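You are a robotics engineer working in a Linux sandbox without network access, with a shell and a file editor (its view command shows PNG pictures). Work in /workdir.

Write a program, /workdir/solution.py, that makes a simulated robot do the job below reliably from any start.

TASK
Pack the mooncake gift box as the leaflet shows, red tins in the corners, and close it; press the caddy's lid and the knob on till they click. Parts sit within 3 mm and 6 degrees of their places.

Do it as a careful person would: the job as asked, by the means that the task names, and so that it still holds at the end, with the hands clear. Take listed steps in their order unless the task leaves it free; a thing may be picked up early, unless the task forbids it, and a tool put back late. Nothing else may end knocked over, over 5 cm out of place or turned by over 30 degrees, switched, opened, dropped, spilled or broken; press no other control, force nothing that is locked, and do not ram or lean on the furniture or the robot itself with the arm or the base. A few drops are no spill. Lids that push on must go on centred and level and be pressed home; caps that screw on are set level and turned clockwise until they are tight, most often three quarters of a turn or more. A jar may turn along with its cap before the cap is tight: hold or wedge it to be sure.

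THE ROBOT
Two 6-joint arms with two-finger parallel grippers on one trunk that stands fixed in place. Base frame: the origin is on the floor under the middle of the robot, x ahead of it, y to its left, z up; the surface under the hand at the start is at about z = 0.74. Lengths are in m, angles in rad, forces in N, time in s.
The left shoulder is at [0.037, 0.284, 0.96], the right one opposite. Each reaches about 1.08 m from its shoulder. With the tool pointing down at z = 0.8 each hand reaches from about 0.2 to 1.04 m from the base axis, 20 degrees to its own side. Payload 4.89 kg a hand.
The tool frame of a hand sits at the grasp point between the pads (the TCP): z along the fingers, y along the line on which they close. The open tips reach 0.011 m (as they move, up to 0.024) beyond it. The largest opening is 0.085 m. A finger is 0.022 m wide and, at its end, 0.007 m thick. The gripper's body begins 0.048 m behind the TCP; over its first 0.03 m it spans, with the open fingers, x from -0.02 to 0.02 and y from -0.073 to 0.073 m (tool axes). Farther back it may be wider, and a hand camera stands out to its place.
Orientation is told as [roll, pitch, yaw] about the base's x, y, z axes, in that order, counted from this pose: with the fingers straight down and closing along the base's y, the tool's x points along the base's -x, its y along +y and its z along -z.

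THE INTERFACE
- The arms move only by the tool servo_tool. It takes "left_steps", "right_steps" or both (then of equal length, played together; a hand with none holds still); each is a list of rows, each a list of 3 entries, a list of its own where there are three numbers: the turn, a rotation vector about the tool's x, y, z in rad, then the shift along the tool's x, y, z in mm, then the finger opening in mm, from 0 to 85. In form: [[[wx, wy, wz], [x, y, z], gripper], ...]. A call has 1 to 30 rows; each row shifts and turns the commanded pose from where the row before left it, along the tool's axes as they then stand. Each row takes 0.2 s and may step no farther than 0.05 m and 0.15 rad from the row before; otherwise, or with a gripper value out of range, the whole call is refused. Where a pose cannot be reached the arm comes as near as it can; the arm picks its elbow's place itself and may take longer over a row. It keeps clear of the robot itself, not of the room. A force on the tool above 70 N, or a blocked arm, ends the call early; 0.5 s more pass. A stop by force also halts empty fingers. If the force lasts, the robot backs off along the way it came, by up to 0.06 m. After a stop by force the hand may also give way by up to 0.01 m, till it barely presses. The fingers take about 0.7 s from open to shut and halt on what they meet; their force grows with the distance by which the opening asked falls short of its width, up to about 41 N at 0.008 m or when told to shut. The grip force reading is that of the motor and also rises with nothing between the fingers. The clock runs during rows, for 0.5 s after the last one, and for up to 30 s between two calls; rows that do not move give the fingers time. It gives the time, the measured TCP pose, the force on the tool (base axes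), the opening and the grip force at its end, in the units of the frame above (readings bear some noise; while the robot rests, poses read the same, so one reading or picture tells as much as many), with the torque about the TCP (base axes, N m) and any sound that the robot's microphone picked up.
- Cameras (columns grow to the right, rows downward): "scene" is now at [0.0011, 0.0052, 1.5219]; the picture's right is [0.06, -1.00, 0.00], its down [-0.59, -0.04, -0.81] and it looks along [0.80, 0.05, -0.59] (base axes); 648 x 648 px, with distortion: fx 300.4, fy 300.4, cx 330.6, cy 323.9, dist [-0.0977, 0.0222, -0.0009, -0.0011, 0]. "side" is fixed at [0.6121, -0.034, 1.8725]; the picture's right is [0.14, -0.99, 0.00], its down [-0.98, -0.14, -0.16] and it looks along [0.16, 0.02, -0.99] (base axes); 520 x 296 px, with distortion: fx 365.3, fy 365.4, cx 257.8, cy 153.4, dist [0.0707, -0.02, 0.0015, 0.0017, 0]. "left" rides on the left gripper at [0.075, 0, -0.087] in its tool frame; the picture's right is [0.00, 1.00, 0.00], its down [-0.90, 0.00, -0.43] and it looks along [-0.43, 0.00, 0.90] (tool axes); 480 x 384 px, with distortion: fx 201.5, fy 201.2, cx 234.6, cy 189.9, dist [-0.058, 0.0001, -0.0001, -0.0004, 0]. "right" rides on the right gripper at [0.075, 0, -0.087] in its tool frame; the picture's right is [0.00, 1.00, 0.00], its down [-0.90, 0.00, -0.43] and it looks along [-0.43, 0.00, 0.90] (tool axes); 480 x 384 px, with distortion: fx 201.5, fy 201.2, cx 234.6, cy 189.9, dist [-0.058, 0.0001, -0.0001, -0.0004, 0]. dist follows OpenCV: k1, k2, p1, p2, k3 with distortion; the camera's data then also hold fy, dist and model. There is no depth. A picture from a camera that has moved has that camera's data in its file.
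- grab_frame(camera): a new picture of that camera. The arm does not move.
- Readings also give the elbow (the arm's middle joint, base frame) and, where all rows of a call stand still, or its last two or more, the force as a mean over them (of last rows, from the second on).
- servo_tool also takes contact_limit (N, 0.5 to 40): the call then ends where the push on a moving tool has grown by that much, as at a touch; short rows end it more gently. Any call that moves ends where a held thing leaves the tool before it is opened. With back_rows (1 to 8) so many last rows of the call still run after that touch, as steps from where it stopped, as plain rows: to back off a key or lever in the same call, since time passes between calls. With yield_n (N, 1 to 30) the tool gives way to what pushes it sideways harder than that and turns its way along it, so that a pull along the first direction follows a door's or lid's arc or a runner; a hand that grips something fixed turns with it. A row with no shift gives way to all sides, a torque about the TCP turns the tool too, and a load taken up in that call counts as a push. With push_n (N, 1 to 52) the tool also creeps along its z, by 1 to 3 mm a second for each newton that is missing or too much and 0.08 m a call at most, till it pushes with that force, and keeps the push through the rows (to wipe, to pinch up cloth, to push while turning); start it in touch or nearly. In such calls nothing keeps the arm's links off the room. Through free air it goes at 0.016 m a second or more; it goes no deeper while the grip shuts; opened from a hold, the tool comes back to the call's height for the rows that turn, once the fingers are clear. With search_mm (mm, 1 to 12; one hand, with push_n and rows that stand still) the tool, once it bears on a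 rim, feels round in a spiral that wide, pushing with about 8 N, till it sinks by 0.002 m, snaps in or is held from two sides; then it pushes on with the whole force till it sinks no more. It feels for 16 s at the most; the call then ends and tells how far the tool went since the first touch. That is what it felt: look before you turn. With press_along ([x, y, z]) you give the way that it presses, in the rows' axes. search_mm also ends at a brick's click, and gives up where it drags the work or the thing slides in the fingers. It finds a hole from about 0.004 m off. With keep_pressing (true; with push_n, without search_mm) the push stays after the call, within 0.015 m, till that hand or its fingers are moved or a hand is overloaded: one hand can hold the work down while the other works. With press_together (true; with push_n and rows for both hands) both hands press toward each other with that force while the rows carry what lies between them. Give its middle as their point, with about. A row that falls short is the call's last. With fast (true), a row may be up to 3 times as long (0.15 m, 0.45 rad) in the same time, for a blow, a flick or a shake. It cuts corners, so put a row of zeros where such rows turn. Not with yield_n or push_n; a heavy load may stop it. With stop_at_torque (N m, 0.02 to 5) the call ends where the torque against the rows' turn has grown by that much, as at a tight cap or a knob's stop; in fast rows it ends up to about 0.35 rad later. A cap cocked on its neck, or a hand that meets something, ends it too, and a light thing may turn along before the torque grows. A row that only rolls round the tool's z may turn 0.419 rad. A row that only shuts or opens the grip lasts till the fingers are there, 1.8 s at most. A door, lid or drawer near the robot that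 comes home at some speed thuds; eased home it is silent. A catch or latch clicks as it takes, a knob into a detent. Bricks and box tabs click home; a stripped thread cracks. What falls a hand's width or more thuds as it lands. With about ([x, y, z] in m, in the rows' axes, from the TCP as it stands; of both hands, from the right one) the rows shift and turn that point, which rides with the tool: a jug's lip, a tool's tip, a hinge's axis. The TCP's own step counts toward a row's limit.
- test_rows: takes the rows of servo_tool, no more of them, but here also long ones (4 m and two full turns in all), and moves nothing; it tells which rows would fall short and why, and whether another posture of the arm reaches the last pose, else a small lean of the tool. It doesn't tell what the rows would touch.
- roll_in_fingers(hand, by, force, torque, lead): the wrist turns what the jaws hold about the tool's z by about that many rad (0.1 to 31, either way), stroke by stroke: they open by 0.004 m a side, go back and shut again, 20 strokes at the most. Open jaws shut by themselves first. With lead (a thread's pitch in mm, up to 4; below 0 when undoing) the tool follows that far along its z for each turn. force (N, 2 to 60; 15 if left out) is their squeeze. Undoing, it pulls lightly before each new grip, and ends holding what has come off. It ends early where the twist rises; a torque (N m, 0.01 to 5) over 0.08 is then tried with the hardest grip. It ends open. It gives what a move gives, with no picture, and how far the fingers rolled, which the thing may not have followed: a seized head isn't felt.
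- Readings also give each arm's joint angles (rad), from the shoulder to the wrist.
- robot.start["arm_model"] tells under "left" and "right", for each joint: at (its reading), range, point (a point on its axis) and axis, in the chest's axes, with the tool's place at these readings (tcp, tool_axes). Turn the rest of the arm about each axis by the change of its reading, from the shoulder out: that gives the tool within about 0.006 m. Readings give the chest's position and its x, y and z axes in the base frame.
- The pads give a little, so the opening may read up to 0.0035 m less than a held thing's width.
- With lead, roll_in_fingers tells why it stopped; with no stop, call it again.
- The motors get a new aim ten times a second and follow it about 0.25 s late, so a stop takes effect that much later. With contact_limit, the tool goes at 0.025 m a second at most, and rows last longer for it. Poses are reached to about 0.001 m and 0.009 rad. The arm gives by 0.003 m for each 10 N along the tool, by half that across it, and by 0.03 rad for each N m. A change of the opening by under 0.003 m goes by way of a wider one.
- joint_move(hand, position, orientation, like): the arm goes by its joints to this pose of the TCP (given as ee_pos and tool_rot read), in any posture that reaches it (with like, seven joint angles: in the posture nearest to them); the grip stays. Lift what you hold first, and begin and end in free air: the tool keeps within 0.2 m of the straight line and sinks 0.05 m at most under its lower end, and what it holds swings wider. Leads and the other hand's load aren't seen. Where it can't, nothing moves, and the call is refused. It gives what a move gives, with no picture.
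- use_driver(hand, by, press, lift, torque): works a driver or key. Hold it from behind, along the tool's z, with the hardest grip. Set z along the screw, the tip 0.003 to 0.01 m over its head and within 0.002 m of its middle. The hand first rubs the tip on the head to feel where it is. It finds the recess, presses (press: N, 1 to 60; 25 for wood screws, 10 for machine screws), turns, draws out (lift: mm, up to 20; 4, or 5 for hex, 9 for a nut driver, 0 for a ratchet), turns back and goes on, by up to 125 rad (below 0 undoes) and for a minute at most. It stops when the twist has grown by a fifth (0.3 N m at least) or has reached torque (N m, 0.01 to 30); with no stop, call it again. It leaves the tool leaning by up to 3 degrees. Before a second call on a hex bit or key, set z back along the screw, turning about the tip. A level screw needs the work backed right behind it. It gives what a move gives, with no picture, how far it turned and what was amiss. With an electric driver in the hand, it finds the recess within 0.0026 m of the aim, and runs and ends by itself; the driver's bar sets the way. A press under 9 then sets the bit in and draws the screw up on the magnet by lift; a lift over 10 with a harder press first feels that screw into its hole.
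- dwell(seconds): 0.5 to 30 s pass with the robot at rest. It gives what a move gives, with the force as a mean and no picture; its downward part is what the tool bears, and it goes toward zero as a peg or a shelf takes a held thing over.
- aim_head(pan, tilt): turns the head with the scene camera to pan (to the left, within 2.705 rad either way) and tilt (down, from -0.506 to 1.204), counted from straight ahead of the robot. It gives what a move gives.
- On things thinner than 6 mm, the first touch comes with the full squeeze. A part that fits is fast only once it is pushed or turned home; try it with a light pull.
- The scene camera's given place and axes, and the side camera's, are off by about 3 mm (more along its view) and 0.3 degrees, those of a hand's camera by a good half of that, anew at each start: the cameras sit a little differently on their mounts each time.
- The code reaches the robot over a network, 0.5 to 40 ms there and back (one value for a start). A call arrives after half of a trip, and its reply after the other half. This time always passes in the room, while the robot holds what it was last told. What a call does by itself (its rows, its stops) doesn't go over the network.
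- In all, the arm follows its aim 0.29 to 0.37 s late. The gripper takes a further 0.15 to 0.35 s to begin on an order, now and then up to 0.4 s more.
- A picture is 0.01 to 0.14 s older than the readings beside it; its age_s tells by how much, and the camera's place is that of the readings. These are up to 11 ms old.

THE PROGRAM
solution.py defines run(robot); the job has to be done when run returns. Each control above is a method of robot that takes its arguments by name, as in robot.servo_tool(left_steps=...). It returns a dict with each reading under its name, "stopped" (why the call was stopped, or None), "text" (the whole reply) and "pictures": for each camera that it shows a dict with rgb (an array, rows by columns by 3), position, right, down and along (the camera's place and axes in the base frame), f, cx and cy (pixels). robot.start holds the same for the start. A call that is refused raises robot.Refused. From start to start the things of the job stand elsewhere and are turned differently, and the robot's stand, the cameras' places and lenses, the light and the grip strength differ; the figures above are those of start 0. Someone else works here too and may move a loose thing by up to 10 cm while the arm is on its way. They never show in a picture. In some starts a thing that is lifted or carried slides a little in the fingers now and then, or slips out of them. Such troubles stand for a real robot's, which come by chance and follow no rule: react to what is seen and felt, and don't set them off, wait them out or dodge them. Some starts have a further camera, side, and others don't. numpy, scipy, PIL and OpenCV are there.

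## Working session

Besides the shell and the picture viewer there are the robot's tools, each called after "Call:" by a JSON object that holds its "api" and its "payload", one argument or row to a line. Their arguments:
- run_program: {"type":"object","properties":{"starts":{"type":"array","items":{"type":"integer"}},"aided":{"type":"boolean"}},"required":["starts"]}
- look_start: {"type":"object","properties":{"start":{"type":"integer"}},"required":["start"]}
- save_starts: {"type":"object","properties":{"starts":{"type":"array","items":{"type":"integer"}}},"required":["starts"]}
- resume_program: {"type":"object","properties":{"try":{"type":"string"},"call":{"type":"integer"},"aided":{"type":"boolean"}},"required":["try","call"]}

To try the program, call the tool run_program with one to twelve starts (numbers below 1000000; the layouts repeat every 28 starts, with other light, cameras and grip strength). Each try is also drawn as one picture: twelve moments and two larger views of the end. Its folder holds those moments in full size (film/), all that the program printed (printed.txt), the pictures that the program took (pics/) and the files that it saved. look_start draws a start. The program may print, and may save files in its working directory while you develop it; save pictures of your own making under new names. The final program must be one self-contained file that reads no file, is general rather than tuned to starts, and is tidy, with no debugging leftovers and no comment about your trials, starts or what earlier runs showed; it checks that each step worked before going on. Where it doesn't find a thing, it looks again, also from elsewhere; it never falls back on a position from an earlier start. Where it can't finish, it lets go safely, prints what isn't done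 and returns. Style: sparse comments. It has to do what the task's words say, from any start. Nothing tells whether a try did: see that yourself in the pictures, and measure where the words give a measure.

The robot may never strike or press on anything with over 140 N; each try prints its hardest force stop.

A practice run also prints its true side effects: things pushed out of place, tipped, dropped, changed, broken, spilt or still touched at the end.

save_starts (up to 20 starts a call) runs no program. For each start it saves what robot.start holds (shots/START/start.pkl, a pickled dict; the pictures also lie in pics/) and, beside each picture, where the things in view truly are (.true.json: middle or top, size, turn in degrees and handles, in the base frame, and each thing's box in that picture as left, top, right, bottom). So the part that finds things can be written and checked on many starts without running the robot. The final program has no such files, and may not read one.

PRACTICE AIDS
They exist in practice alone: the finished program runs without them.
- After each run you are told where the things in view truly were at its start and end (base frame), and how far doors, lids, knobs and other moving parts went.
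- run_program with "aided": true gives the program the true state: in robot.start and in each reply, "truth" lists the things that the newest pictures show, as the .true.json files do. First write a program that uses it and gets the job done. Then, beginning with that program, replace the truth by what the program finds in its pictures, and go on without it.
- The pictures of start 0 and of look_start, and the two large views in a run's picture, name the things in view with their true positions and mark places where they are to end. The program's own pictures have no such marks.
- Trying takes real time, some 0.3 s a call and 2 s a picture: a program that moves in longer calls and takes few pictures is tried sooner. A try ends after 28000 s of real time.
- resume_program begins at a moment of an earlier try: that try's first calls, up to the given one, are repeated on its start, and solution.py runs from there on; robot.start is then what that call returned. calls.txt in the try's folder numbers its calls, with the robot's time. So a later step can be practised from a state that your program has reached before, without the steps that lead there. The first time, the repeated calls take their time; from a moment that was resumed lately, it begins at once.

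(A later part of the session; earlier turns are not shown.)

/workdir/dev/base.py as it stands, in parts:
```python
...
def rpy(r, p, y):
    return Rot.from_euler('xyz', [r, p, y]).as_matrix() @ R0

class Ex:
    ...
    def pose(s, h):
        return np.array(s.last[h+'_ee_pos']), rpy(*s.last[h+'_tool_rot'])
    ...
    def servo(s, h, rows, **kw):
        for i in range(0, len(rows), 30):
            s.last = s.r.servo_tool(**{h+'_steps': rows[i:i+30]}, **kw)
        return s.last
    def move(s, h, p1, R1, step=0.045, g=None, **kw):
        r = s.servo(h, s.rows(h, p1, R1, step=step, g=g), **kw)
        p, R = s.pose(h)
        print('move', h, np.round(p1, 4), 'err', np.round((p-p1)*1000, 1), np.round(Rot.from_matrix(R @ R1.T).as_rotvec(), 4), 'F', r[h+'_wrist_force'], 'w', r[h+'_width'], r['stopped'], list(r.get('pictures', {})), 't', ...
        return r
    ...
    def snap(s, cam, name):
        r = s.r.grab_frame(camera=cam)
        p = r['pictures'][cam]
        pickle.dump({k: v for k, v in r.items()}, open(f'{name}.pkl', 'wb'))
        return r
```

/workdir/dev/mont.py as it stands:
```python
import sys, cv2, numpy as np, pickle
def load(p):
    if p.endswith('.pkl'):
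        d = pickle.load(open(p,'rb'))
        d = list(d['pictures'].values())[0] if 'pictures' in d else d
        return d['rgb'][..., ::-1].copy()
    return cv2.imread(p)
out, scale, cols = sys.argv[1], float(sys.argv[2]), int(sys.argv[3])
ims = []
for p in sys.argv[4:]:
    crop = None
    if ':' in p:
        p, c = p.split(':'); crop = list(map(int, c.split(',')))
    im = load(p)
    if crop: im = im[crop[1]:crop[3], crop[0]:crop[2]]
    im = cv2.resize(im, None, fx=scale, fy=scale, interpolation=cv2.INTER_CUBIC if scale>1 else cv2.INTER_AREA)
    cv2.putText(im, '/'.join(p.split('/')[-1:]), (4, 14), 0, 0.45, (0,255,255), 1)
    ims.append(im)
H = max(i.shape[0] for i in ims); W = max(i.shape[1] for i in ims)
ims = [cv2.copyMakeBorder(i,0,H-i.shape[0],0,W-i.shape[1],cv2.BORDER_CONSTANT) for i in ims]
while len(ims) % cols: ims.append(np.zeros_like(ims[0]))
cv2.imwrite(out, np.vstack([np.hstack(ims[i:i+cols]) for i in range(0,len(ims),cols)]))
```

View /workdir/pics/m.png

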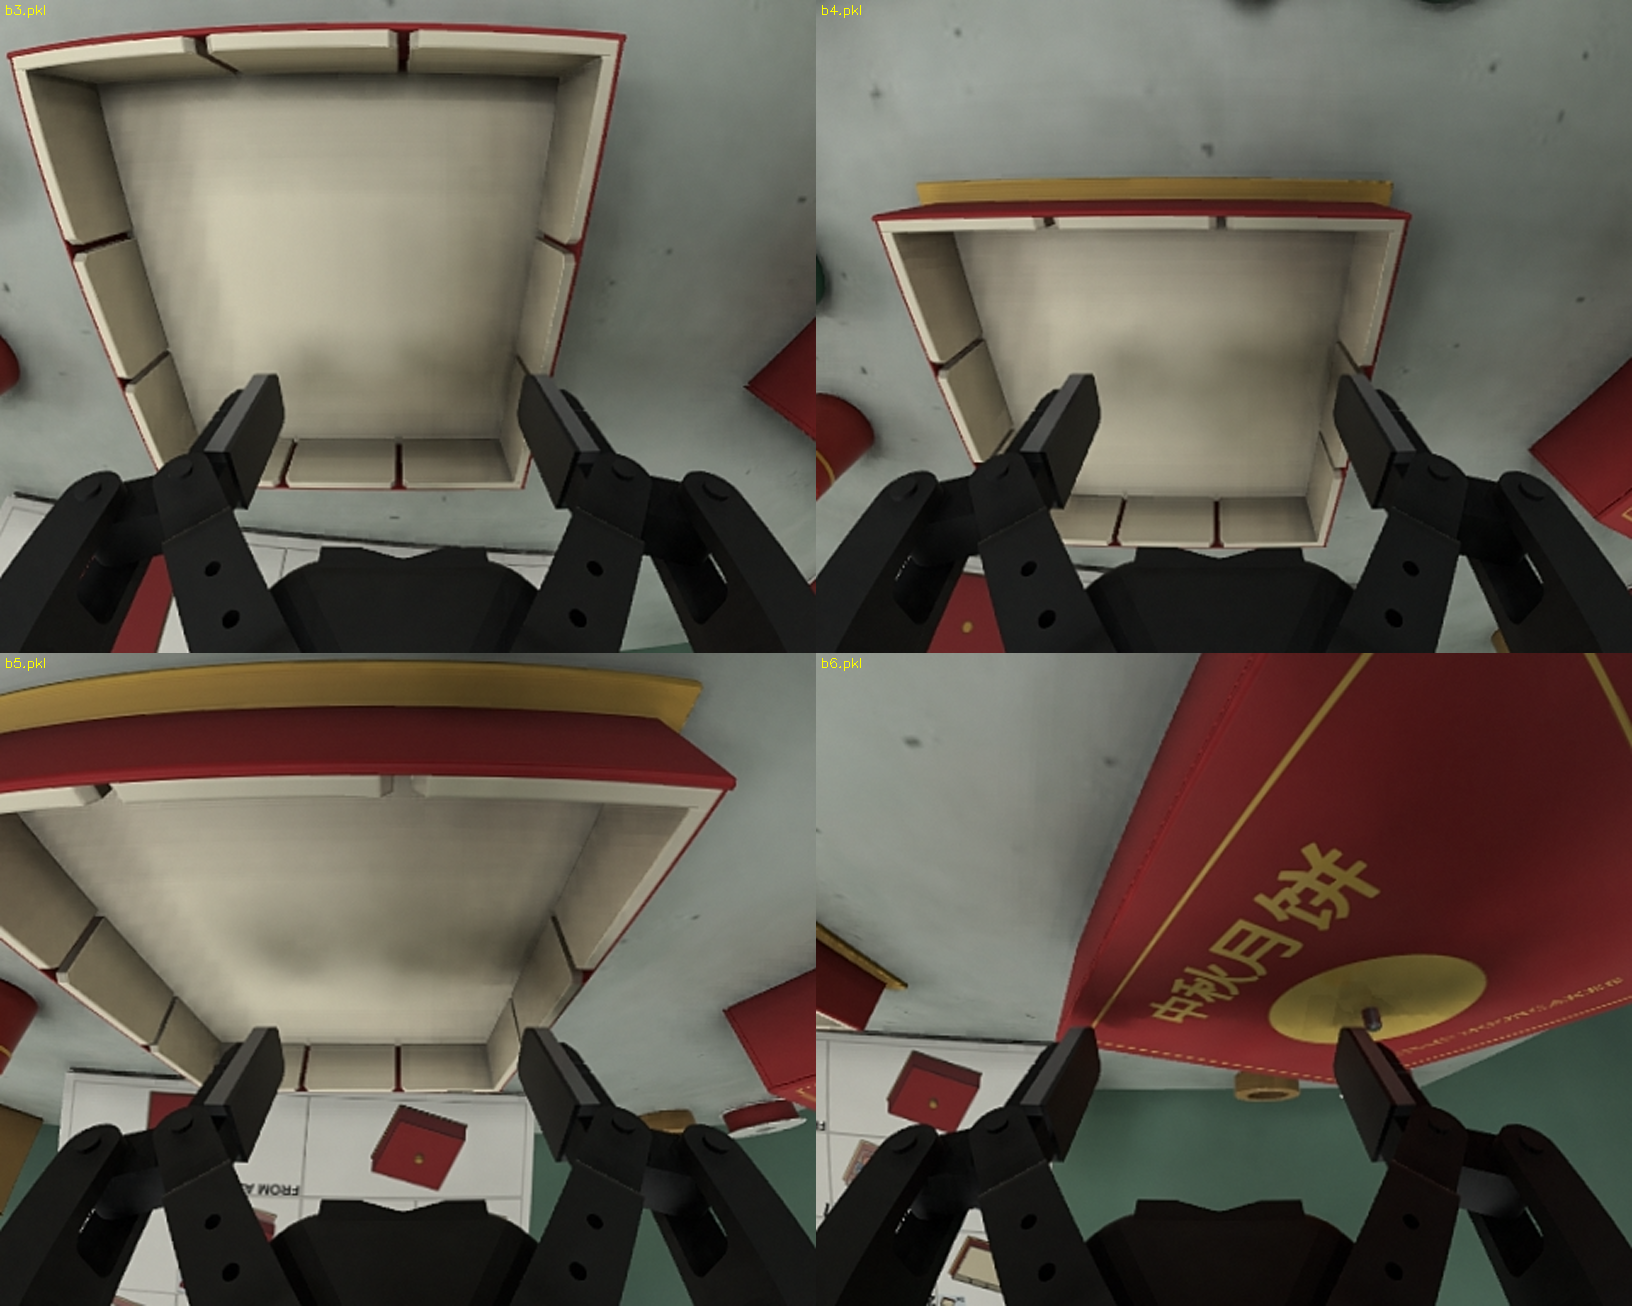

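View /workdir/pics/m2.png

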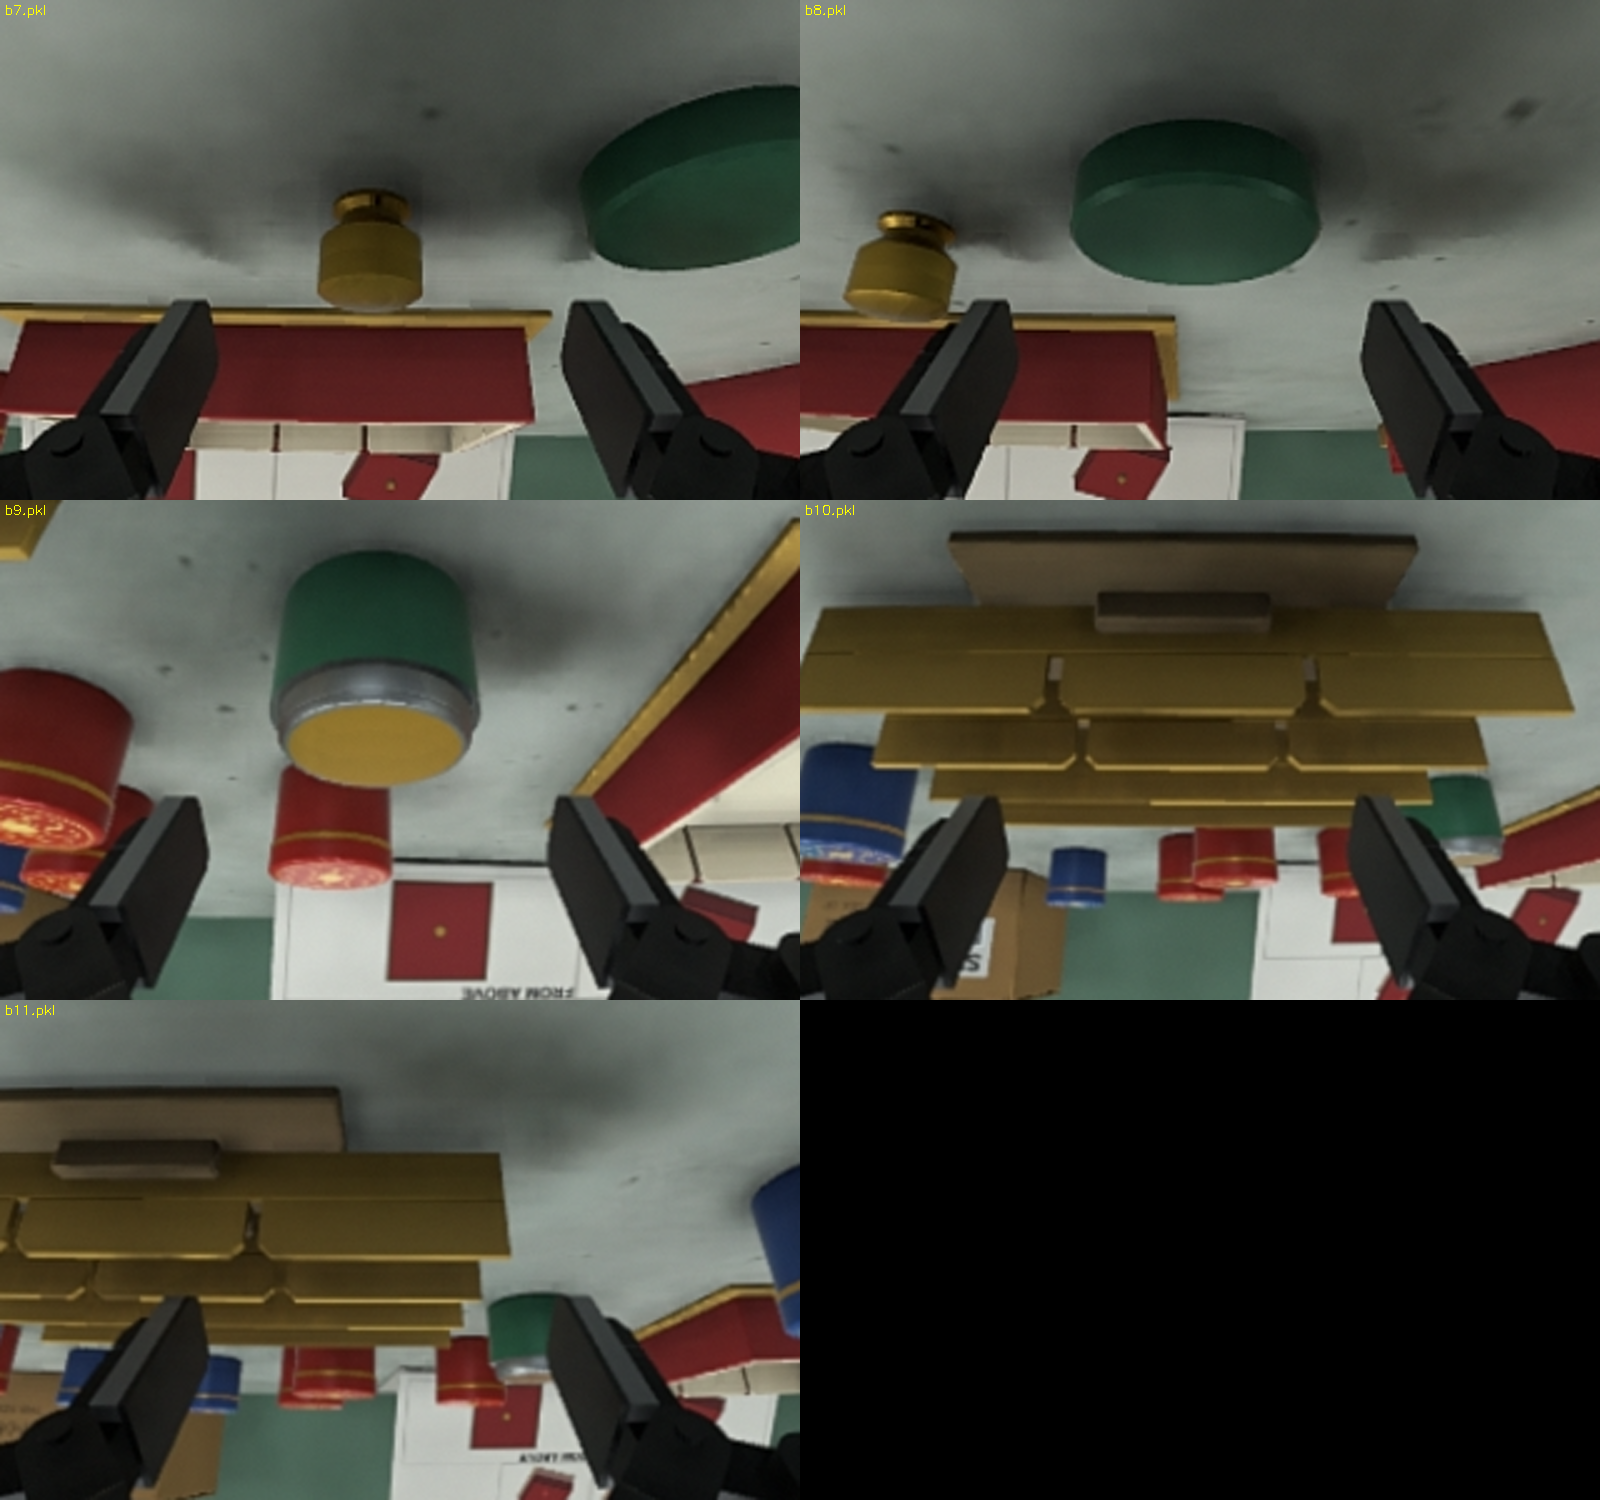

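```bash
cd /workdir; f=runs/005_start3; python3 dev/mont.py pics/m.png 7 2 $f/b3.pkl:190,0,290,60 $f/b3.pkl:290,110,390,170 $f/b5.pkl:190,50,290,110 $f/b5.pkl:370,10,470,110  $f/b5.pkl:300,140,400,220 $f/b3.pkl:20,110,120,180 $f/b6.pkl:280,180,380,240 $f/b7.pkl:180,160,280,240
```

```text
(no output)
```

View /workdir/pics/m.png

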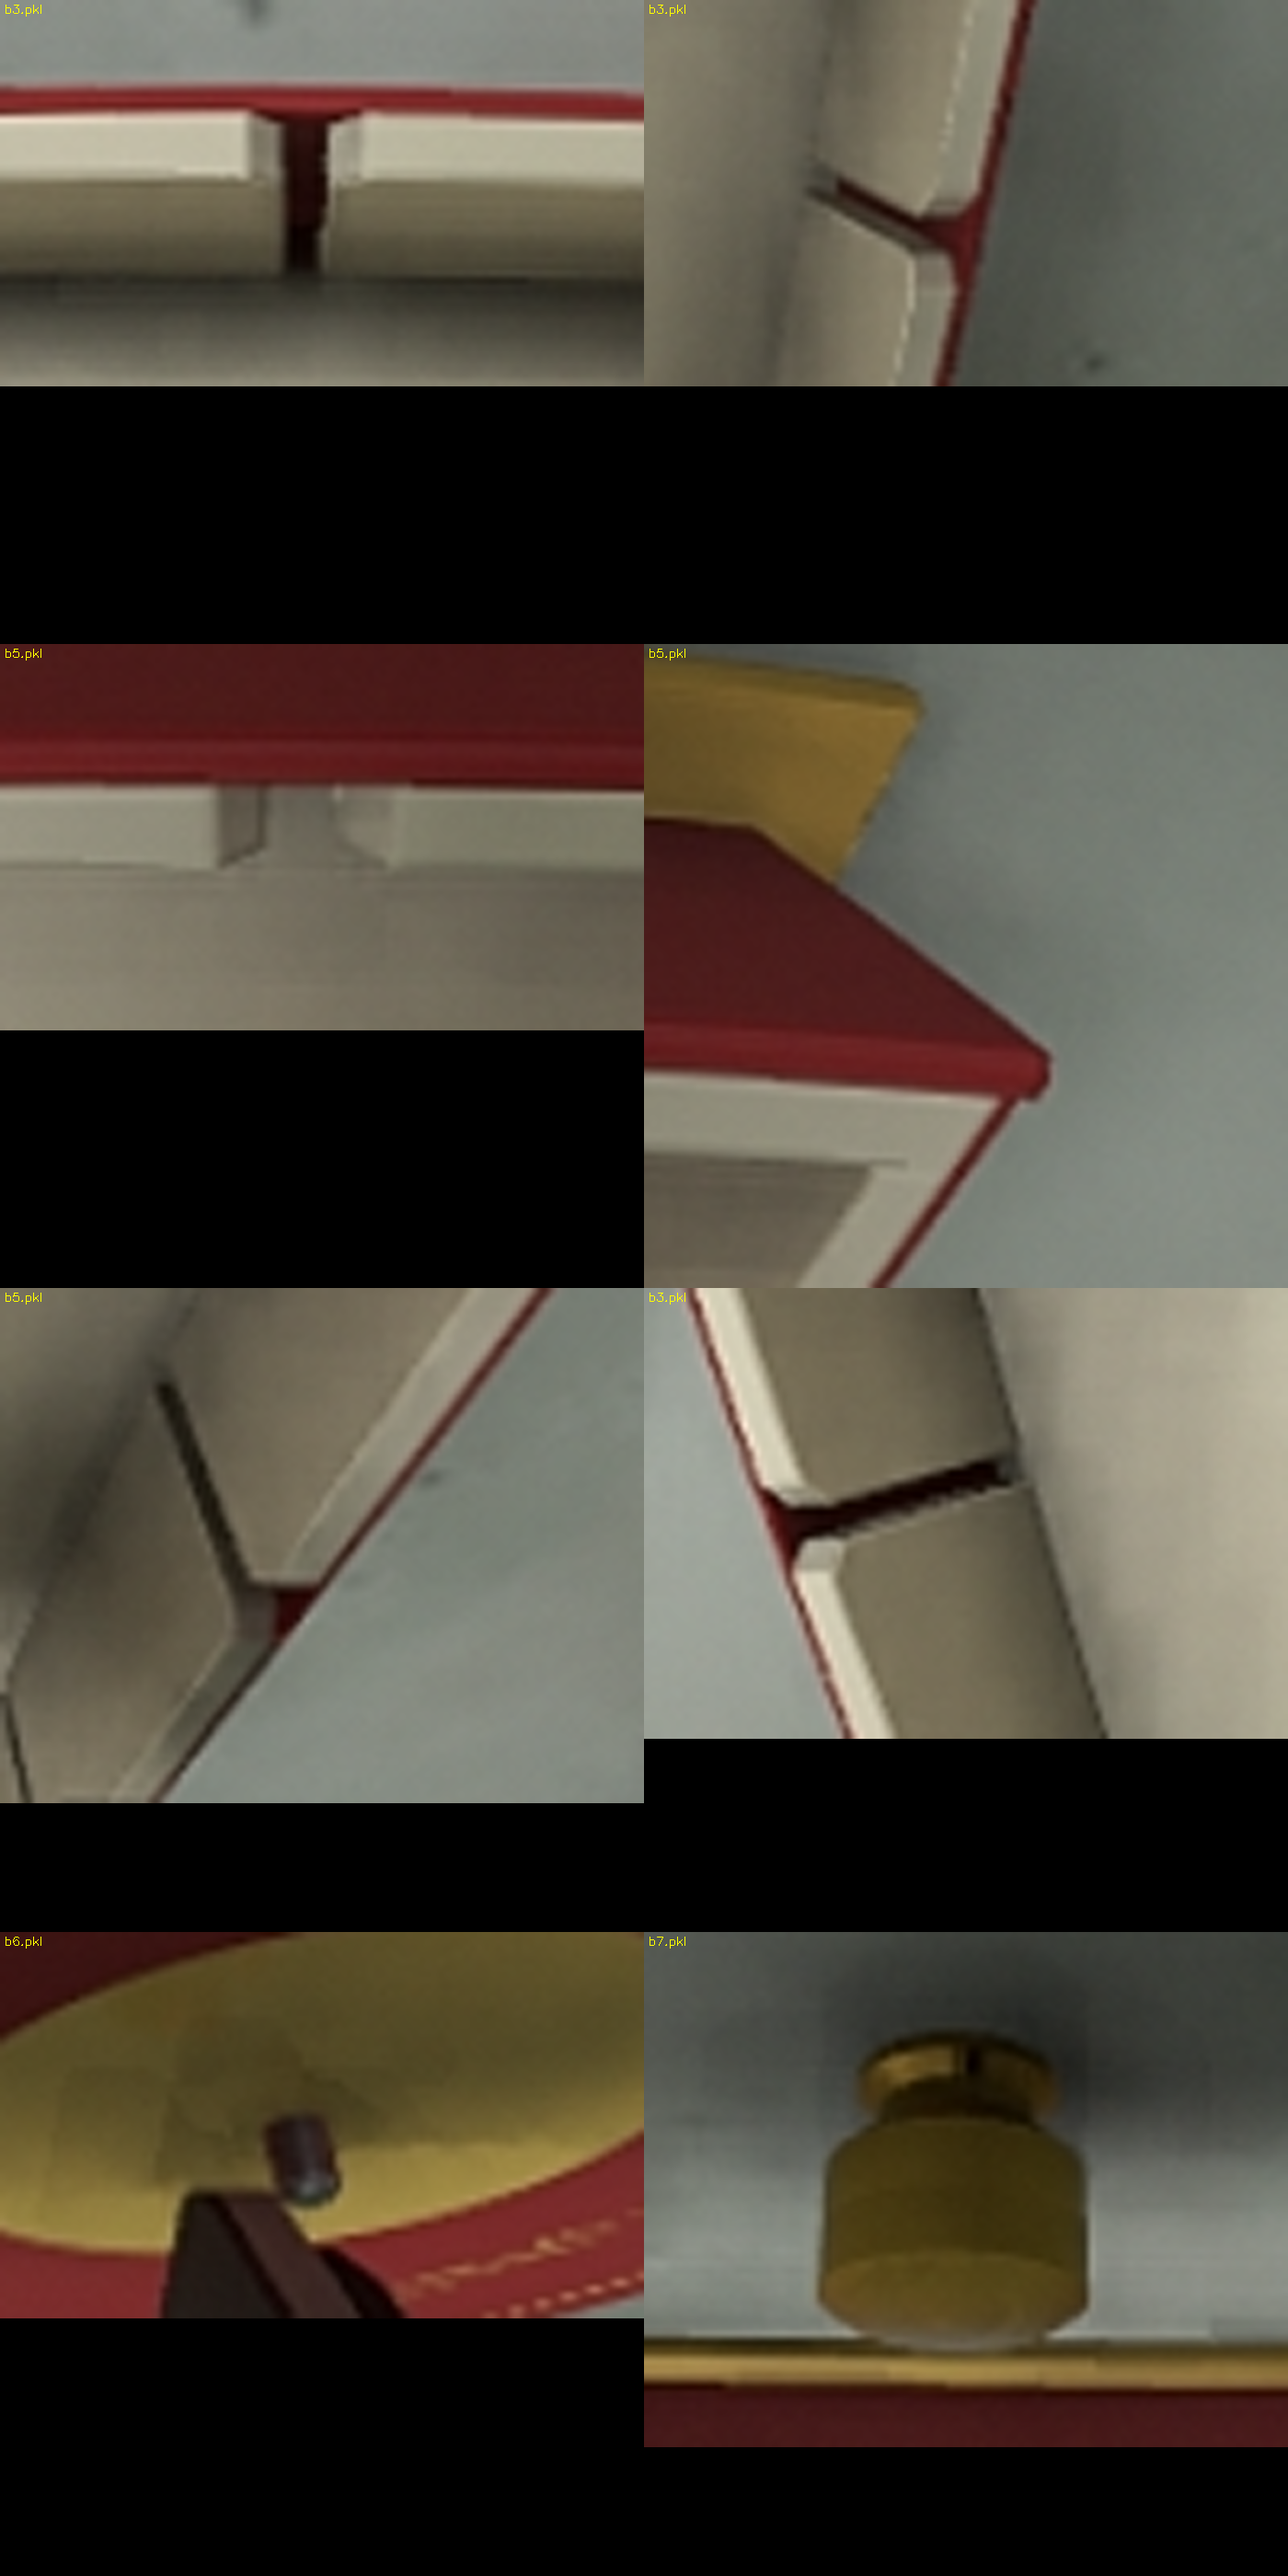

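```bash
cd /workdir; python3 - <<'EOF'
import re
s=open('dev/base.py').read()
s=s.replace("pickle.dump({k: v for k, v in r.items()}, open(f'{name}.pkl', 'wb'))","pickle.dump({**s.last, **r}, open(f'{name}.pkl', 'wb'))")
open('dev/base.py','w').write(s)
EOF
cat > dev/ex3.py <<'EOF'
def run(robot):
    e = Ex(robot)
    def step(w, d, tag):
        p0, Ra = e.pose('left')
        e.servo('left', [[list(w), list(d), 85.]])
        p1, Rb = e.pose('left')
        dp = (p1-p0)*1000; dw = Rot.from_matrix(Rb @ Ra.T).as_rotvec()*1000
        print(tag, 'base', np.round(dp,1), np.round(dw), ' tool', np.round(Ra.T@dp,1), np.round(Ra.T@dw))
    e.move('left', [0.70, 0.40, 0.92], rpy(0, -0.4, 0.6))
    step([0,0,0],[0,0,0],'0')
    for i in range(8): step([0,0,0],[0.4,0,0],'x')
    for i in range(8): step([0,0,0],[0,0,0.4],'z')
    for i in range(7): step([0,0,0.004],[0,0,0],'rz')
    for i in range(7): step([0.004,0,0],[0,0,0],'rx')
    for i in range(3):
        step([0,0,0],[0,20.3,0],'y20.3'); step([0,0,0],[0,-20.3,0],'y-20.3')
    for i in range(3):
        step([0,0,0.05],[0,0,0],'rz50'); step([0,0,-0.05],[0,0,0],'rz-50')
    k = 0
    for p, r in [([0.86,0.18,0.86],(0,0,0)), ([0.86,0.18,0.86],(0,0,1.3)), ([0.86,0.18,0.86],(0,0,-1.3)), ([0.86,0.18,0.86],(0,0,-2.4)),
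                 ([0.88,0.18,0.81],(0,0,-0.8)), ([0.88,0.18,0.81],(0,0,0.8)), ([0.88,0.18,0.81],(0,0,0)), ([0.88,0.18,0.84],(0,-0.5,0)),
                 ([0.86,0.18,0.84],(0,-0.5,-1.5)), ([0.82,0.18,0.95],(0,0,0))]:
        e.move('left', p, rpy(*r)); e.snap('left', 'c%d' % k); k += 1
    e.move('left', [0.6, 0.45, 0.95], rpy(0, 0, 0))
    k = 0
    e.move('right', [0.7, 0.0, 0.95], rpy(0, 0, 0))
    for p, r in [([0.78,0.08,0.88],(0,0,0)), ([0.86,0.14,0.86],(0,-0.5,0.6)), ([0.82,0.14,0.86],(0,-0.4,1.5)), ([0.86,0.08,0.86],(0,-0.45,-0.3)), ([0.76,0.1,0.88],(0,0,-1.2))]:
        e.move('right', p, rpy(*r)); e.snap('right', 'd%d' % k); k += 1
    e.move('right', [0.7, -0.15, 0.95], rpy(0, 0, 0))
    for p, r in [([0.71,-0.148,0.86],(0,0,1.57)), ([0.653,-0.148,0.81],(0,0,1.55)), ([0.725,-0.148,0.81],(0,0,1.55)), ([0.71,-0.148,0.84],(0,-0.5,0)), ([0.71,-0.148,0.86],(0,0,-1.57))]:
        e.move('right', p, rpy(*r)); e.snap('right', 'd%d' % k); k += 1
EOF
cat dev/base.py dev/ex3.py > solution.py
```

```text
(no output)
```

Call:
{"api": "run_program", "payload": {
  "starts": [3]
}}

```text
start 3: the program ran to its end; ended at 93 s after 87 calls; force stops 0; side effects: none; picture: runs/006_start3/film.png
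truly, at the start (base frame, m): mooncake box base middle [0.88, 0.181, 0.758], turned 180.0 degrees; slotted card divider middle [0.653, -0.148, 0.759], turned -91.0 degrees; slotted card divider middle [0.689, -0.148, 0.759], turned -91.0 degrees; slotted card divider middle [0.725, -0.149, 0.759], turned -91.0 degrees; slotted card divider middle [0.761, -0.149, 0.759], turned -91.0 degrees; lotus mooncake tin middle [0.917, -0.029, 0.762], turned -127.0 degrees; lotus mooncake tin middle [0.87, -0.362, 0.762], turned 47.0 degrees; lotus mooncake tin middle [0.857, -0.119, 0.762], turned -22.0 degrees; lotus mooncake tin middle [0.94, -0.145, 0.762], turned 12.0 degrees; bean mooncake tin middle [0.676, 0.052, 0.762], turned -29.0 degrees; bean mooncake tin middle [0.771, -0.299, 0.762], turned -132.0 degrees; bean mooncake tin middle [0.997, -0.241, 0.762], turned 114.0 degrees; bean mooncake tin middle [0.975, -0.335, 0.762], turned -139.0 degrees; tea caddy middle [0.814, -0.009, 0.76], turned -108.0 degrees; mooncake box lid middle [0.886, 0.485, 0.771], turned 150.0 degrees; tea caddy lid middle [0.694, 0.287, 0.746], turned -65.0 degrees
truly, at the end (base frame, m): mooncake box base middle [0.88, 0.181, 0.758], turned 180.0 degrees; slotted card divider middle [0.653, -0.148, 0.759], turned -91.0 degrees; slotted card divider middle [0.689, -0.148, 0.759], turned -91.0 degrees; slotted card divider middle [0.725, -0.149, 0.759], turned -91.0 degrees; slotted card divider middle [0.761, -0.149, 0.759], turned -91.0 degrees; lotus mooncake tin middle [0.917, -0.029, 0.762], turned -127.0 degrees; lotus mooncake tin middle [0.87, -0.362, 0.762], turned 47.0 degrees; lotus mooncake tin middle [0.857, -0.119, 0.762], turned -22.0 degrees; lotus mooncake tin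 middle [0.94, -0.145, 0.762], turned 12.0 degrees; bean mooncake tin middle [0.676, 0.052, 0.762], turned -29.0 degrees; bean mooncake tin middle [0.771, -0.299, 0.762], turned -132.0 degrees; bean mooncake tin middle [0.997, -0.241, 0.762], turned 114.0 degrees; bean mooncake tin middle [0.975, -0.335, 0.762], turned -139.0 degrees; tea caddy middle [0.814, -0.009, 0.76], turned -108.0 degrees; mooncake box lid middle [0.886, 0.485, 0.771], turned 150.0 degrees; tea caddy lid middle [0.694, 0.287, 0.746], turned -65.0 degrees
.2, -0.9, 0.4] w 0.0851 None [] t 41.4
move left [0.86 0.18 0.86] err [ 0.1 -0.7  0.9] [ 0.0005 -0.0019  0.002 ] F [0.2, -0.1, 0.6] w 0.0851 None [] t 46.7
move left [0.86 0.18 0.86] err [0.  0.4 0. ] [-0.0028  0.0001 -0.001 ] F [0.5, -0.8, -0.5] w 0.0851 None [] t 48.9
move left [0.88 0.18 0.81] err [ 0.  -0.5  0. ] [0.0064 0.0034 0.002 ] F [0.0, -0.3, -0.1] w 0.0851 None [] t 51.9
move left [0.88 0.18 0.81] err [ 0.  -0.3 -0.3] [-0.0014 -0.0014 -0.004 ] F [0.0, -0.1, 1.0] w 0.0851 None [] t 54.9
move left [0.88 0.18 0.81] err [ 0.1 -0.3  0.3] [-0.003 -0.002  0.002] F [-0.8, 0.5, -0.3] w 0.0851 None [] t 56.7
move left [0.88 0.18 0.84] err [0.  0.5 0.1] [ 0.0035 -0.003   0.0039] F [0.3, 0.4, 0.5] w 0.0851 None [] t 58.2
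move left [0.86 0.18 0.84] err [-0.7 -0.1 -0.1] [-0.004  -0.0003 -0.004 ] F [-0.8, -0.4, -0.6] w 0.0851 None [] t 61.0
move left [0.82 0.18 0.95] err [0.7 0.  0.2] [0.005 0.004 0.002] F [-0.4, -0.8, 0.0] w 0.0851 None [] t 64.0
move left [0.6  0.45 0.95] err [-0.1 -1.  -0.3] [-0.005 -0.007 -0.004] F [0.1, 0.0, 0.1] w 0.0851 None [] t 66.3
move right [0.7  0.   0.95] err [-0.4  0.9 -0.6] [-0.004  0.002  0.   ] F [0.7, 0.5, 0.5] w 0.0853 None [] t 68.5
move right [0.78 0.08 0.88] err [ 0.1 -0.2  1.7] [ 0.004 -0.    -0.002] F [-0.5, -0.3, 0.4] w 0.0853 None [] t 69.6
move right [0.86 0.14 0.86] err [-0.1  0.   0.2] [-0.0006  0.0008  0.004 ] F [0.5, -0.4, 0.5] w 0.0853 None [] t 71.4
move right [0.82 0.14 0.86] err [ 0.3 -0.4 -0.4] [ 0.003  -0.0002  0.001 ] F [-0.7, -0.4, 0.2] w 0.0853 None [] t 73.5
move right [0.86 0.08 0.86] err [ 0.2  0.  -0.5] [ 0.0028 -0.0061 -0.0028] F [-0.1, 0.2, -0.1] w 0.0853 None [] t 76.7
move right [0.76 0.1  0.88] err [-1.   0.5 -0.6] [-0.0044  0.0058 -0.001 ] F [-0.2, -0.5, 0.3] w 0.0853 None [] t 78.9
move right [ 0.7  -0.15  0.95] err [ 1.3 -1.3  0. ] [0.002 0.    0.002] F [0.0, 1.4, -0.4] w 0.0853 None [] t 81.5
move right [ 0.71  -0.148  0.86 ] err [-0.5  0.9  1. ] [-0.003 -0.     0.003] F [-0.4, 0.0, 0.2] w 0.0853 None [] t 84.5
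move right [ 0.653 -0.148  0.81 ] err [-0.1  0.2 -1.3] [-0.003  -0.0019 -0.003 ] F [-0.2, 0.6, -0.4] w 0.0853 None [] t 85.6
move right [ 0.725 -0.148  0.81 ] err [0.4 0.1 0.3] [0.003  0.0019 0.002 ] F [0.7, -0.4, 0.6] w 0.0853 None [] t 86.6
move right [ 0.71  -0.148  0.84 ] err [-0.1  0.3  0.2] [ 0.0017 -0.004  -0.006 ] F [0.2, -0.3, 0.3] w 0.0853 None [] t 89.6
move right [ 0.71  -0.148  0.86 ] err [ 0.6 -1.1  0.5] [-0.005  0.002  0.006] F [1.3, 0.0, 0.5] w 0.0853 None [] t 92.6
```

```bash
cd /workdir; d=$(ls -d runs/*_start3 | tail -1); echo $d; head -45 $d/printed.txt | cut -c1-150
```

```text
runs/006_start3
move left [0.7  0.4  0.92] err [-0.7  0.2  0.1] [-0.0038  0.0023 -0.0018] F [0.2, 0.2, -0.2] w 0.0851 None [] t 2.2
0 base [-0.2 -0.1 -0.1] [ 4. -2. -1.]  tool [0.2 0.  0. ] [-1. -4.  2.]
x base [0. 0. 0.] [ 0. -0.  2.]  tool [0. 0. 0.] [-1. -0. -2.]
x base [0. 0. 0.] [-0.  0. -2.]  tool [0. 0. 0.] [1. 0. 2.]
x base [ 0. -1.  0.] [ 0. -0.  2.]  tool [ 0.5 -0.8 -0.2] [-1. -0. -2.]
x base [ 0.  -0.1  0. ] [0. 0. 0.]  tool [ 0.1 -0.1 -0. ] [0. 0. 0.]
x base [-1.   0.1 -0.9] [0. 0. 0.]  tool [1.1 0.6 0.5] [0. 0. 0.]
x base [ 0.  -0.1 -0.1] [0. 0. 0.]  tool [ 0.1 -0.1  0.1] [0. 0. 0.]
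x base [0.  0.1 0. ] [0. 0. 0.]  tool [-0.1  0.1  0. ] [0. 0. 0.]
x base [ 0. -1.  0.] [0. 0. 0.]  tool [ 0.5 -0.8 -0.2] [0. 0. 0.]
z base [ 0.   0.  -0.1] [0. 0. 0.]  tool [0.  0.  0.1] [0. 0. 0.]
z base [ 0.3 -0.1 -0.9] [0. 0. 0.]  tool [ 0.2 -0.3  0.9] [0. 0. 0.]
z base [-0.3  1.1  0. ] [0. 0. 0.]  tool [-0.3  1.1  0.1] [0. 0. 0.]
z base [ 0.1  0.1 -0.9] [0. 0. 0.]  tool [0.2 0.  0.9] [0. 0. 0.]
z base [0.  0.1 0. ] [0. 0. 0.]  tool [-0.1  0.1  0. ] [0. 0. 0.]
z base [ 0.1 -0.2 -1. ] [0. 0. 0.]  tool [ 0.4 -0.2  0.9] [0. 0. 0.]
z base [-0.1  0.   0.1] [0. 0. 0.]  tool [ 0.   0.1 -0.1] [0. 0. 0.]
z base [0. 0. 0.] [0. 0. 0.]  tool [0. 0. 0.] [0. 0. 0.]
rz base [0. 0. 0.] [0. 0. 0.]  tool [0. 0. 0.] [0. 0. 0.]
rz base [0. 0. 0.] [ 0.  0. -9.]  tool [0. 0. 0.] [ 4. -0.  8.]
rz base [0. 0. 0.] [0. 0. 0.]  tool [0. 0. 0.] [0. 0. 0.]
rz base [1.1 0.  0. ] [0. 0. 0.]  tool [-0.8 -0.6  0.4] [0. 0. 0.]
rz base [ 0.   0.  -0.1] [ 9. -0. -9.]  tool [0.  0.  0.1] [-3. -5. 11.]
rz base [0. 0. 0.] [0. 0. 0.]  tool [0. 0. 0.] [0. 0. 0.]
rz base [0. 0. 0.] [-0. 11. -9.]  tool [0. 0. 0.] [-2.  9. 10.]
rx base [0.  0.  0.1] [-2. -1. -1.]  tool [-0.   0.  -0.1] [ 2. -0. -0.]
rx base [-1.2  0.1  0.1] [-7. -9.  0.]  tool [ 0.8  0.7 -0.5] [10. -4. -5.]
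rx base [ 0.1 -0.1 -0.1] [0. 0. 0.]  tool [ 0.  -0.1  0.1] [0. 0. 0.]
rx base [0. 0. 0.] [0. 0. 0.]  tool [0. 0. 0.] [0. 0. 0.]
rx base [0.9 0.1 0. ] [ -9.  -1. -10.]  tool [-0.7 -0.4  0.3] [12.  4.  6.]
rx base [-0.1  0.1  0. ] [0. 0. 0.]  tool [ 0.   0.1 -0. ] [0. 0. 0.]
rx base [-0.4  0.  -0.3] [-7. -9.  1.]  tool [0.4 0.2 0.1] [10. -4. -5.]
y20.3 base [-11.1  17.6  -1.3] [-2. -1. -1.]  tool [ 0.3 20.8  0.8] [ 2. -0. -0.]
y-20.3 base [ 11.3 -17.7   1.1] [2. 4. 2.]  tool [ -0.4 -21.   -0.6] [-4.  2. -0.]
y20.3 base [-10.2  17.3  -0.2] [-2. -4. -2.]  tool [-0.6 20.1  0.1] [ 4. -2.  0.]
y-20.3 base [ 10.9 -17.3   0. ] [2. 4. 2.]  tool [  0.2 -20.4   0.4] [-4.  2. -0.]
y20.3 base [-11.5  16.7  -0.7] [-2. -4. -2.]  tool [ 0.9 20.3  0. ] [ 4. -2.  0.]
y-20.3 base [ 10.9 -17.4   0.4] [2. 4. 2.]  tool [  0.1 -20.5   0. ] [-4.  2. -0.]
rz50 base [-0.1 -0.1  0.1] [ 19.  11. -51.]  tool [ 0.1 -0.  -0.1] [-1.  0. 55.]
rz-50 base [0.  1.1 0.2] [-17. -10.  51.]  tool [-0.6  1.   0. ] [ -1.  -0. -55.]
rz50 base [ 0.  -0.1 -0.1] [ 17.  11. -44.]  tool [ 0.1 -0.1  0.1] [-1.  0. 49.]
rz-50 base [ 0.  -0.3 -0.1] [-20. -10.  40.]  tool [ 0.2 -0.3  0. ] [  5.   2. -45.]
rz50 base [ 0.  -0.1  0.1] [ 20.  10. -39.]  tool [ 0.  -0.1 -0.1] [-5. -2. 44.]
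rz-50 base [-0.1  0.2  0.1] [-18. -11.  37.]  tool [-0.1  0.2 -0.1] [  5.  -0. -42.]
move left [0.86 0.18 0.86] err [0.9 1.7 1. ] [-0.     0.002  0.003] F [-0.6, -0.7, 0.2] w 0.0851 None [] t 38.8
```

```bash
cd /workdir; cat > dev/vis0.py <<'EOF'
import numpy as np, cv2, pickle, glob
from scipy.spatial.transform import Rotation as Rot
from scipy.ndimage import gaussian_filter1d
R0 = np.diag([-1.0, 1.0, -1.0])
def rpy(r, p, y): return Rot.from_euler('xyz', [r, p, y]).as_matrix() @ R0
def turn(v): return Rot.from_rotvec(v).as_matrix()
class View:
    def __init__(s, pic, mount=None):
        s.pic = pic; s.rgb = pic['rgb'].astype(np.float32)
        u, _, vt = np.linalg.svd(np.array([pic['right'], pic['down'], pic['along']]))
        s.R0, s.c0 = u @ vt, np.array(pic['position'], float)
        s.set(np.zeros(6) if mount is None else mount)
    def set(s, m):
        s.R, s.c = turn(m[3:]) @ s.R0, s.c0 + s.R0.T @ m[:3]
    def project(s, P):
        p = s.pic; d = (P - s.c) @ s.R.T
        x, y = d[..., 0]/d[..., 2], d[..., 1]/d[..., 2]
        k1,k2,p1,p2,k3 = p['dist']; r2 = x*x+y*y
        k = 1+k1*r2+k2*r2*r2+k3*r2**3
        return np.stack([p['f']*(x*k+2*p1*x*y+p2*(r2+2*x*x))+p['cx'], p['fy']*(y*k+p1*(r2+2*y*y)+2*p2*x*y)+p['cy']], -1)
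    def ray(s, uv):
        p = s.pic
        K = np.array([[p['f'],0,p['cx']],[0,p['fy'],p['cy']],[0,0,1]])
        n = cv2.undistortPointsIter(np.asarray(uv,float).reshape(-1,1,2), K, np.array(p['dist']), None, None, (3,30,1e-9)).reshape(-1,2)
        return np.c_[n, np.ones(len(n))] @ s.R
    def onz(s, uv, z):
        r = s.ray(uv); return s.c + r*((z-s.c[2])/r[:,2])[:,None]
def load(path):
    d = pickle.load(open(path,'rb')); cam = list(d['pictures'])[0]
    return d, cam, View(d['pictures'][cam])
def sample(F, uv):
    uv = uv.astype(np.float32)
    return cv2.remap(F, uv[...,0].reshape(len(uv),-1), uv[...,1].reshape(len(uv),-1), cv2.INTER_CUBIC, borderMode=cv2.BORDER_REPLICATE).reshape(uv.shape[:-1])
def find_edges(v, F, P, T, I, reach, least):
    uv = v.project(P); t = v.project(P+1e-4*T)-uv; t /= np.linalg.norm(t,axis=1)[:,None]
    n = np.c_[-t[:,1], t[:,0]]
    n *= np.sign(np.sum((v.project(P+1e-4*I)-uv)*n,1))[:,None]
    s = np.arange(-reach-2, reach+2.01, 0.25)
    g = uv[:,None,None]+s[None,:,None,None]*n[:,None,None]+np.array([-1,0,1])[None,None,:,None]*t[:,None,None]
    prof = sample(F, g).mean(2)
    d = gaussian_filter1d(prof, 2.0, axis=1, order=1)*4
    k = np.argmax(d[:,8:-8]*np.exp(-0.5*(s[8:-8]/reach)**2),1)+8
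    i = np.arange(len(k))
    for _ in range(2): k = np.clip(k+np.argmax(np.stack([d[i,k-1],d[i,k],d[i,k+1]]),0)-1,2,len(s)-3)
    a,b,c = d[i,k-1],d[i,k],d[i,k+1]
    off = s[k]+0.25*np.clip(0.5*(a-c)/np.minimum(a-2*b+c,-1e-6),-1,1)
    H,W = F.shape
    ok = (b>least)&(b>=a)&(b>=c)&(uv[:,0]>4)&(uv[:,0]<W-5)&(uv[:,1]>4)&(uv[:,1]<H-5)&(((P-v.c)@v.R[2])>0.02)
    return uv+off[:,None]*n, n, ok
EOF
cat > dev/ba0.py <<'EOF'
from vis0 import *
from scipy.optimize import least_squares
for pre,n in (('c',10),('d',10)):
    for i in range(0,n,3):
        d,cam,v = load(f'../runs/006_start3/{pre}{i}.pkl')
        R = rpy(*d[cam+'_tool_rot']); p=np.array(d[cam+'_ee_pos'])
        print(cam, np.round(R.T@(v.c-p)*1000,1), np.round(v.R@R,4).ravel())
views=[load(f'../runs/006_start3/c{i}.pkl')[2] for i in range(10)]+[load(f'../runs/006_start3/d{i}.pkl')[2] for i in range(5)]
hand=[0]*10+[1]*5
names='x y yaw a za b zb f zf'.split()
q=np.r_[0.88,0.181,0,0.0895,0.777,0.092,0.776,0.1,0.743,np.zeros(12)]
ts=np.r_[np.linspace(-.082,-.036,10),np.linspace(-.021,.021,9),np.linspace(.036,.082,10)]
def model(q,kind):
    h,z={'a':(q[3],q[4]),'b':(q[5],q[6]),'f':(q[7],q[8])}[kind]
    P=[];T=[];N=[]
    for k in range(4):
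        an=q[2]+k*np.pi/2; n=np.array([np.cos(an),np.sin(an),0]); t=np.array([-n[1],n[0],0])
        P.append(np.r_[q[:2],z]+h*n+ts[:,None]*t); T.append(np.tile(t,(len(ts),1))); N.append(np.tile(n,(len(ts),1)))
    return np.vstack(P),np.vstack(T),np.vstack(N)
for reach in (6,4,2.5,2,2):
    obs=[]
    for v,h in zip(views,hand):
        v.set(q[9+6*h:15+6*h])
        red=v.rgb[...,0]-v.rgb[...,1]; gold=v.rgb[...,1]-v.rgb[...,2]
        dark=cv2.dilate((v.rgb.max(2)<45).astype(np.uint8),np.ones((7,7)))
        for kind in 'abf':
            P,T,N=model(q,kind)
            outside=np.sum((v.c-P)*N,1)
            if kind=='a': m,n,ok=find_edges(v,red,P,T,N,reach,8)
            if kind=='b': m,n,ok=find_edges(v,red,P,T,-N,reach,8); ok&=outside<-0.005
            if kind=='f': m,n,ok=find_edges(v,gold,P,T,-N,reach,8); ok&=outside>0.01
            ok&=sample(dark.astype(np.float32),m)<0.5
            obs.append((v,h,kind,m,n,ok))
    def res(q,split=False):
        out=[]
        for v,h,kind,m,n,ok in obs:
            v.set(q[9+6*h:15+6*h])
            out.append(np.sum((v.project(model(q,kind)[0][ok])-m[ok])*n[ok],1))
        return out if split else np.concatenate(out)
    r=least_squares(res,q,loss='cauchy',f_scale=0.3,x_scale=1e-3); q=r.x
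    print(reach,len(r.fun),np.median(abs(r.fun)).round(3),dict(zip(names,np.round(q[:9]*1000,2))),np.round(q[9:]*1000,2))
for o,e in zip(obs,res(q,True)):
    if len(e): print(o[2],len(e),np.round(np.median(e),2),np.round(np.median(abs(e)),2),end=' | ')
np.save('q0.npy',q)
EOF
cd dev; python3 ba0.py
```

```text
left [ 75.3   0.3 -86.5] [-8.000e-04  1.000e+00 -3.000e-04 -9.019e-01 -8.000e-04 -4.319e-01
 -4.319e-01 -1.000e-04  9.019e-01]
left [ 75.1   0.2 -86.8] [-2.800e-03  1.000e+00  5.000e-04 -9.031e-01 -2.300e-03 -4.294e-01
 -4.294e-01 -1.700e-03  9.031e-01]
left [ 75.    0.5 -86.5] [-1.400e-03  1.000e+00  1.100e-03 -9.027e-01 -7.000e-04 -4.303e-01
 -4.303e-01 -1.600e-03  9.027e-01]
left [ 75.2   0.3 -86.4] [-2.300e-03  1.000e+00  3.000e-04 -9.026e-01 -2.000e-03 -4.305e-01
 -4.305e-01 -1.300e-03  9.026e-01]
right [ 74.9  -0.1 -86. ] [-1.400e-03  1.000e+00  5.000e-04 -9.023e-01 -1.000e-03 -4.312e-01
 -4.312e-01 -1.100e-03  9.023e-01]
right [ 75.7  -0.3 -86.2] [-1.200e-03  1.000e+00  1.200e-03 -9.020e-01 -6.000e-04 -4.318e-01
 -4.318e-01 -1.600e-03  9.020e-01]
right [ 75.3   0.1 -86.3] [-0.0036  1.      0.001  -0.9031 -0.0028 -0.4293 -0.4293 -0.0024  0.9031]
right [ 75.    0.  -86.1] [-2.600e-03  1.000e+00 -1.900e-03 -9.026e-01 -3.100e-03 -4.304e-01
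 -4.304e-01  6.000e-04  9.026e-01]
6 1976 0.195 {'x': np.float64(880.63), 'y': np.float64(181.45), 'yaw': np.float64(-6.58), 'a': np.float64(90.32), 'za': np.float64(775.52), 'b': np.float64(92.31), 'zb': np.float64(775.92), 'f': np.float64(100.95), 'zf': np.float64(741.29)} [-0.88  0.1  -0.14  0.53 -3.08  2.44  2.79  1.3  -2.39 -2.5  -1.21 -0.74]
4 1990 0.193 {'x': np.float64(880.64), 'y': np.float64(181.45), 'yaw': np.float64(-6.62), 'a': np.float64(90.33), 'za': np.float64(775.5), 'b': np.float64(92.32), 'zb': np.float64(775.89), 'f': np.float64(100.35), 'zf': np.float64(739.11)} [-0.91  0.08 -0.16  0.58 -3.18  2.29  2.81  1.37 -2.37 -2.86 -1.14 -0.87]
2.5 1984 0.195 {'x': np.float64(880.64), 'y': np.float64(181.45), 'yaw': np.float64(-6.57), 'a': np.float64(90.33), 'za': np.float64(775.5), 'b': np.float64(92.32), 'zb': np.float64(775.89), 'f': np.float64(100.37), 'zf': np.float64(739.21)} [-0.9   0.08 -0.15  0.58 -3.16  2.36  2.82  1.37 -2.37 -2.82 -1.14 -0.83]
2 1981 0.193 {'x': np.float64(880.64), 'y': np.float64(181.45), 'yaw': np.float64(-6.59), 'a': np.float64(90.33), 'za': np.float64(775.51), 'b': np.float64(92.31), 'zb': np.float64(775.9), 'f': np.float64(100.37), 'zf': np.float64(739.24)} [-0.9   0.08 -0.15  0.59 -3.15  2.36  2.83  1.39 -2.37 -2.92 -1.11 -0.86]
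2 1980 0.192 {'x': np.float64(880.64), 'y': np.float64(181.45), 'yaw': np.float64(-6.54), 'a': np.float64(90.32), 'za': np.float64(775.51), 'b': np.float64(92.31), 'zb': np.float64(775.9), 'f': np.float64(100.37), 'zf': np.float64(739.23)} [-0.9   0.07 -0.14  0.6  -3.17  2.39  2.83  1.38 -2.37 -2.85 -1.14 -0.82]
a 66 0.21 0.21 | b 50 -0.07 0.18 | a 63 0.16 0.16 | b 72 0.06 0.07 | a 66 0.16 0.17 | b 89 0.14 0.15 | a 62 -0.01 0.1 | b 108 0.06 0.1 | a 60 -0.44 0.44 | b 98 0.07 0.26 | a 55 0.1 0.19 | b 72 -0.6 0.6 | a 66 -0.42 0.42 | b 82 -0.12 0.14 | a 66 -0.07 0.26 | b 59 -0.03 0.14 | a 52 0.09 0.29 | b 59 -0.11 0.27 | a 56 -0.06 0.39 | b 65 0.2 0.2 | f 29 0.4 0.4 | a 58 0.14 0.27 | b 23 -0.13 0.13 | f 29 -0.01 0.04 | a 58 -0.06 0.08 | b 2 0.12 0.12 | f 26 -0.04 0.09 | a 58 0.28 0.31 | b 45 0.07 0.07 | f 29 0.07 0.11 | a 40 0.1 0.16 | b 42 0.38 0.5 | f 3 -0.06 0.06 | a 75 0.72 0.72 | b 68 0.13 0.19 | f 29 -0.73 0.73 | 
```

```bash
cd /workdir; f=runs/006_start3; python3 dev/mont.py pics/m.png 1.3 2 $f/d5.pkl $f/d6.pkl $f/d7.pkl $f/d8.pkl
```

```text
(no output)
```

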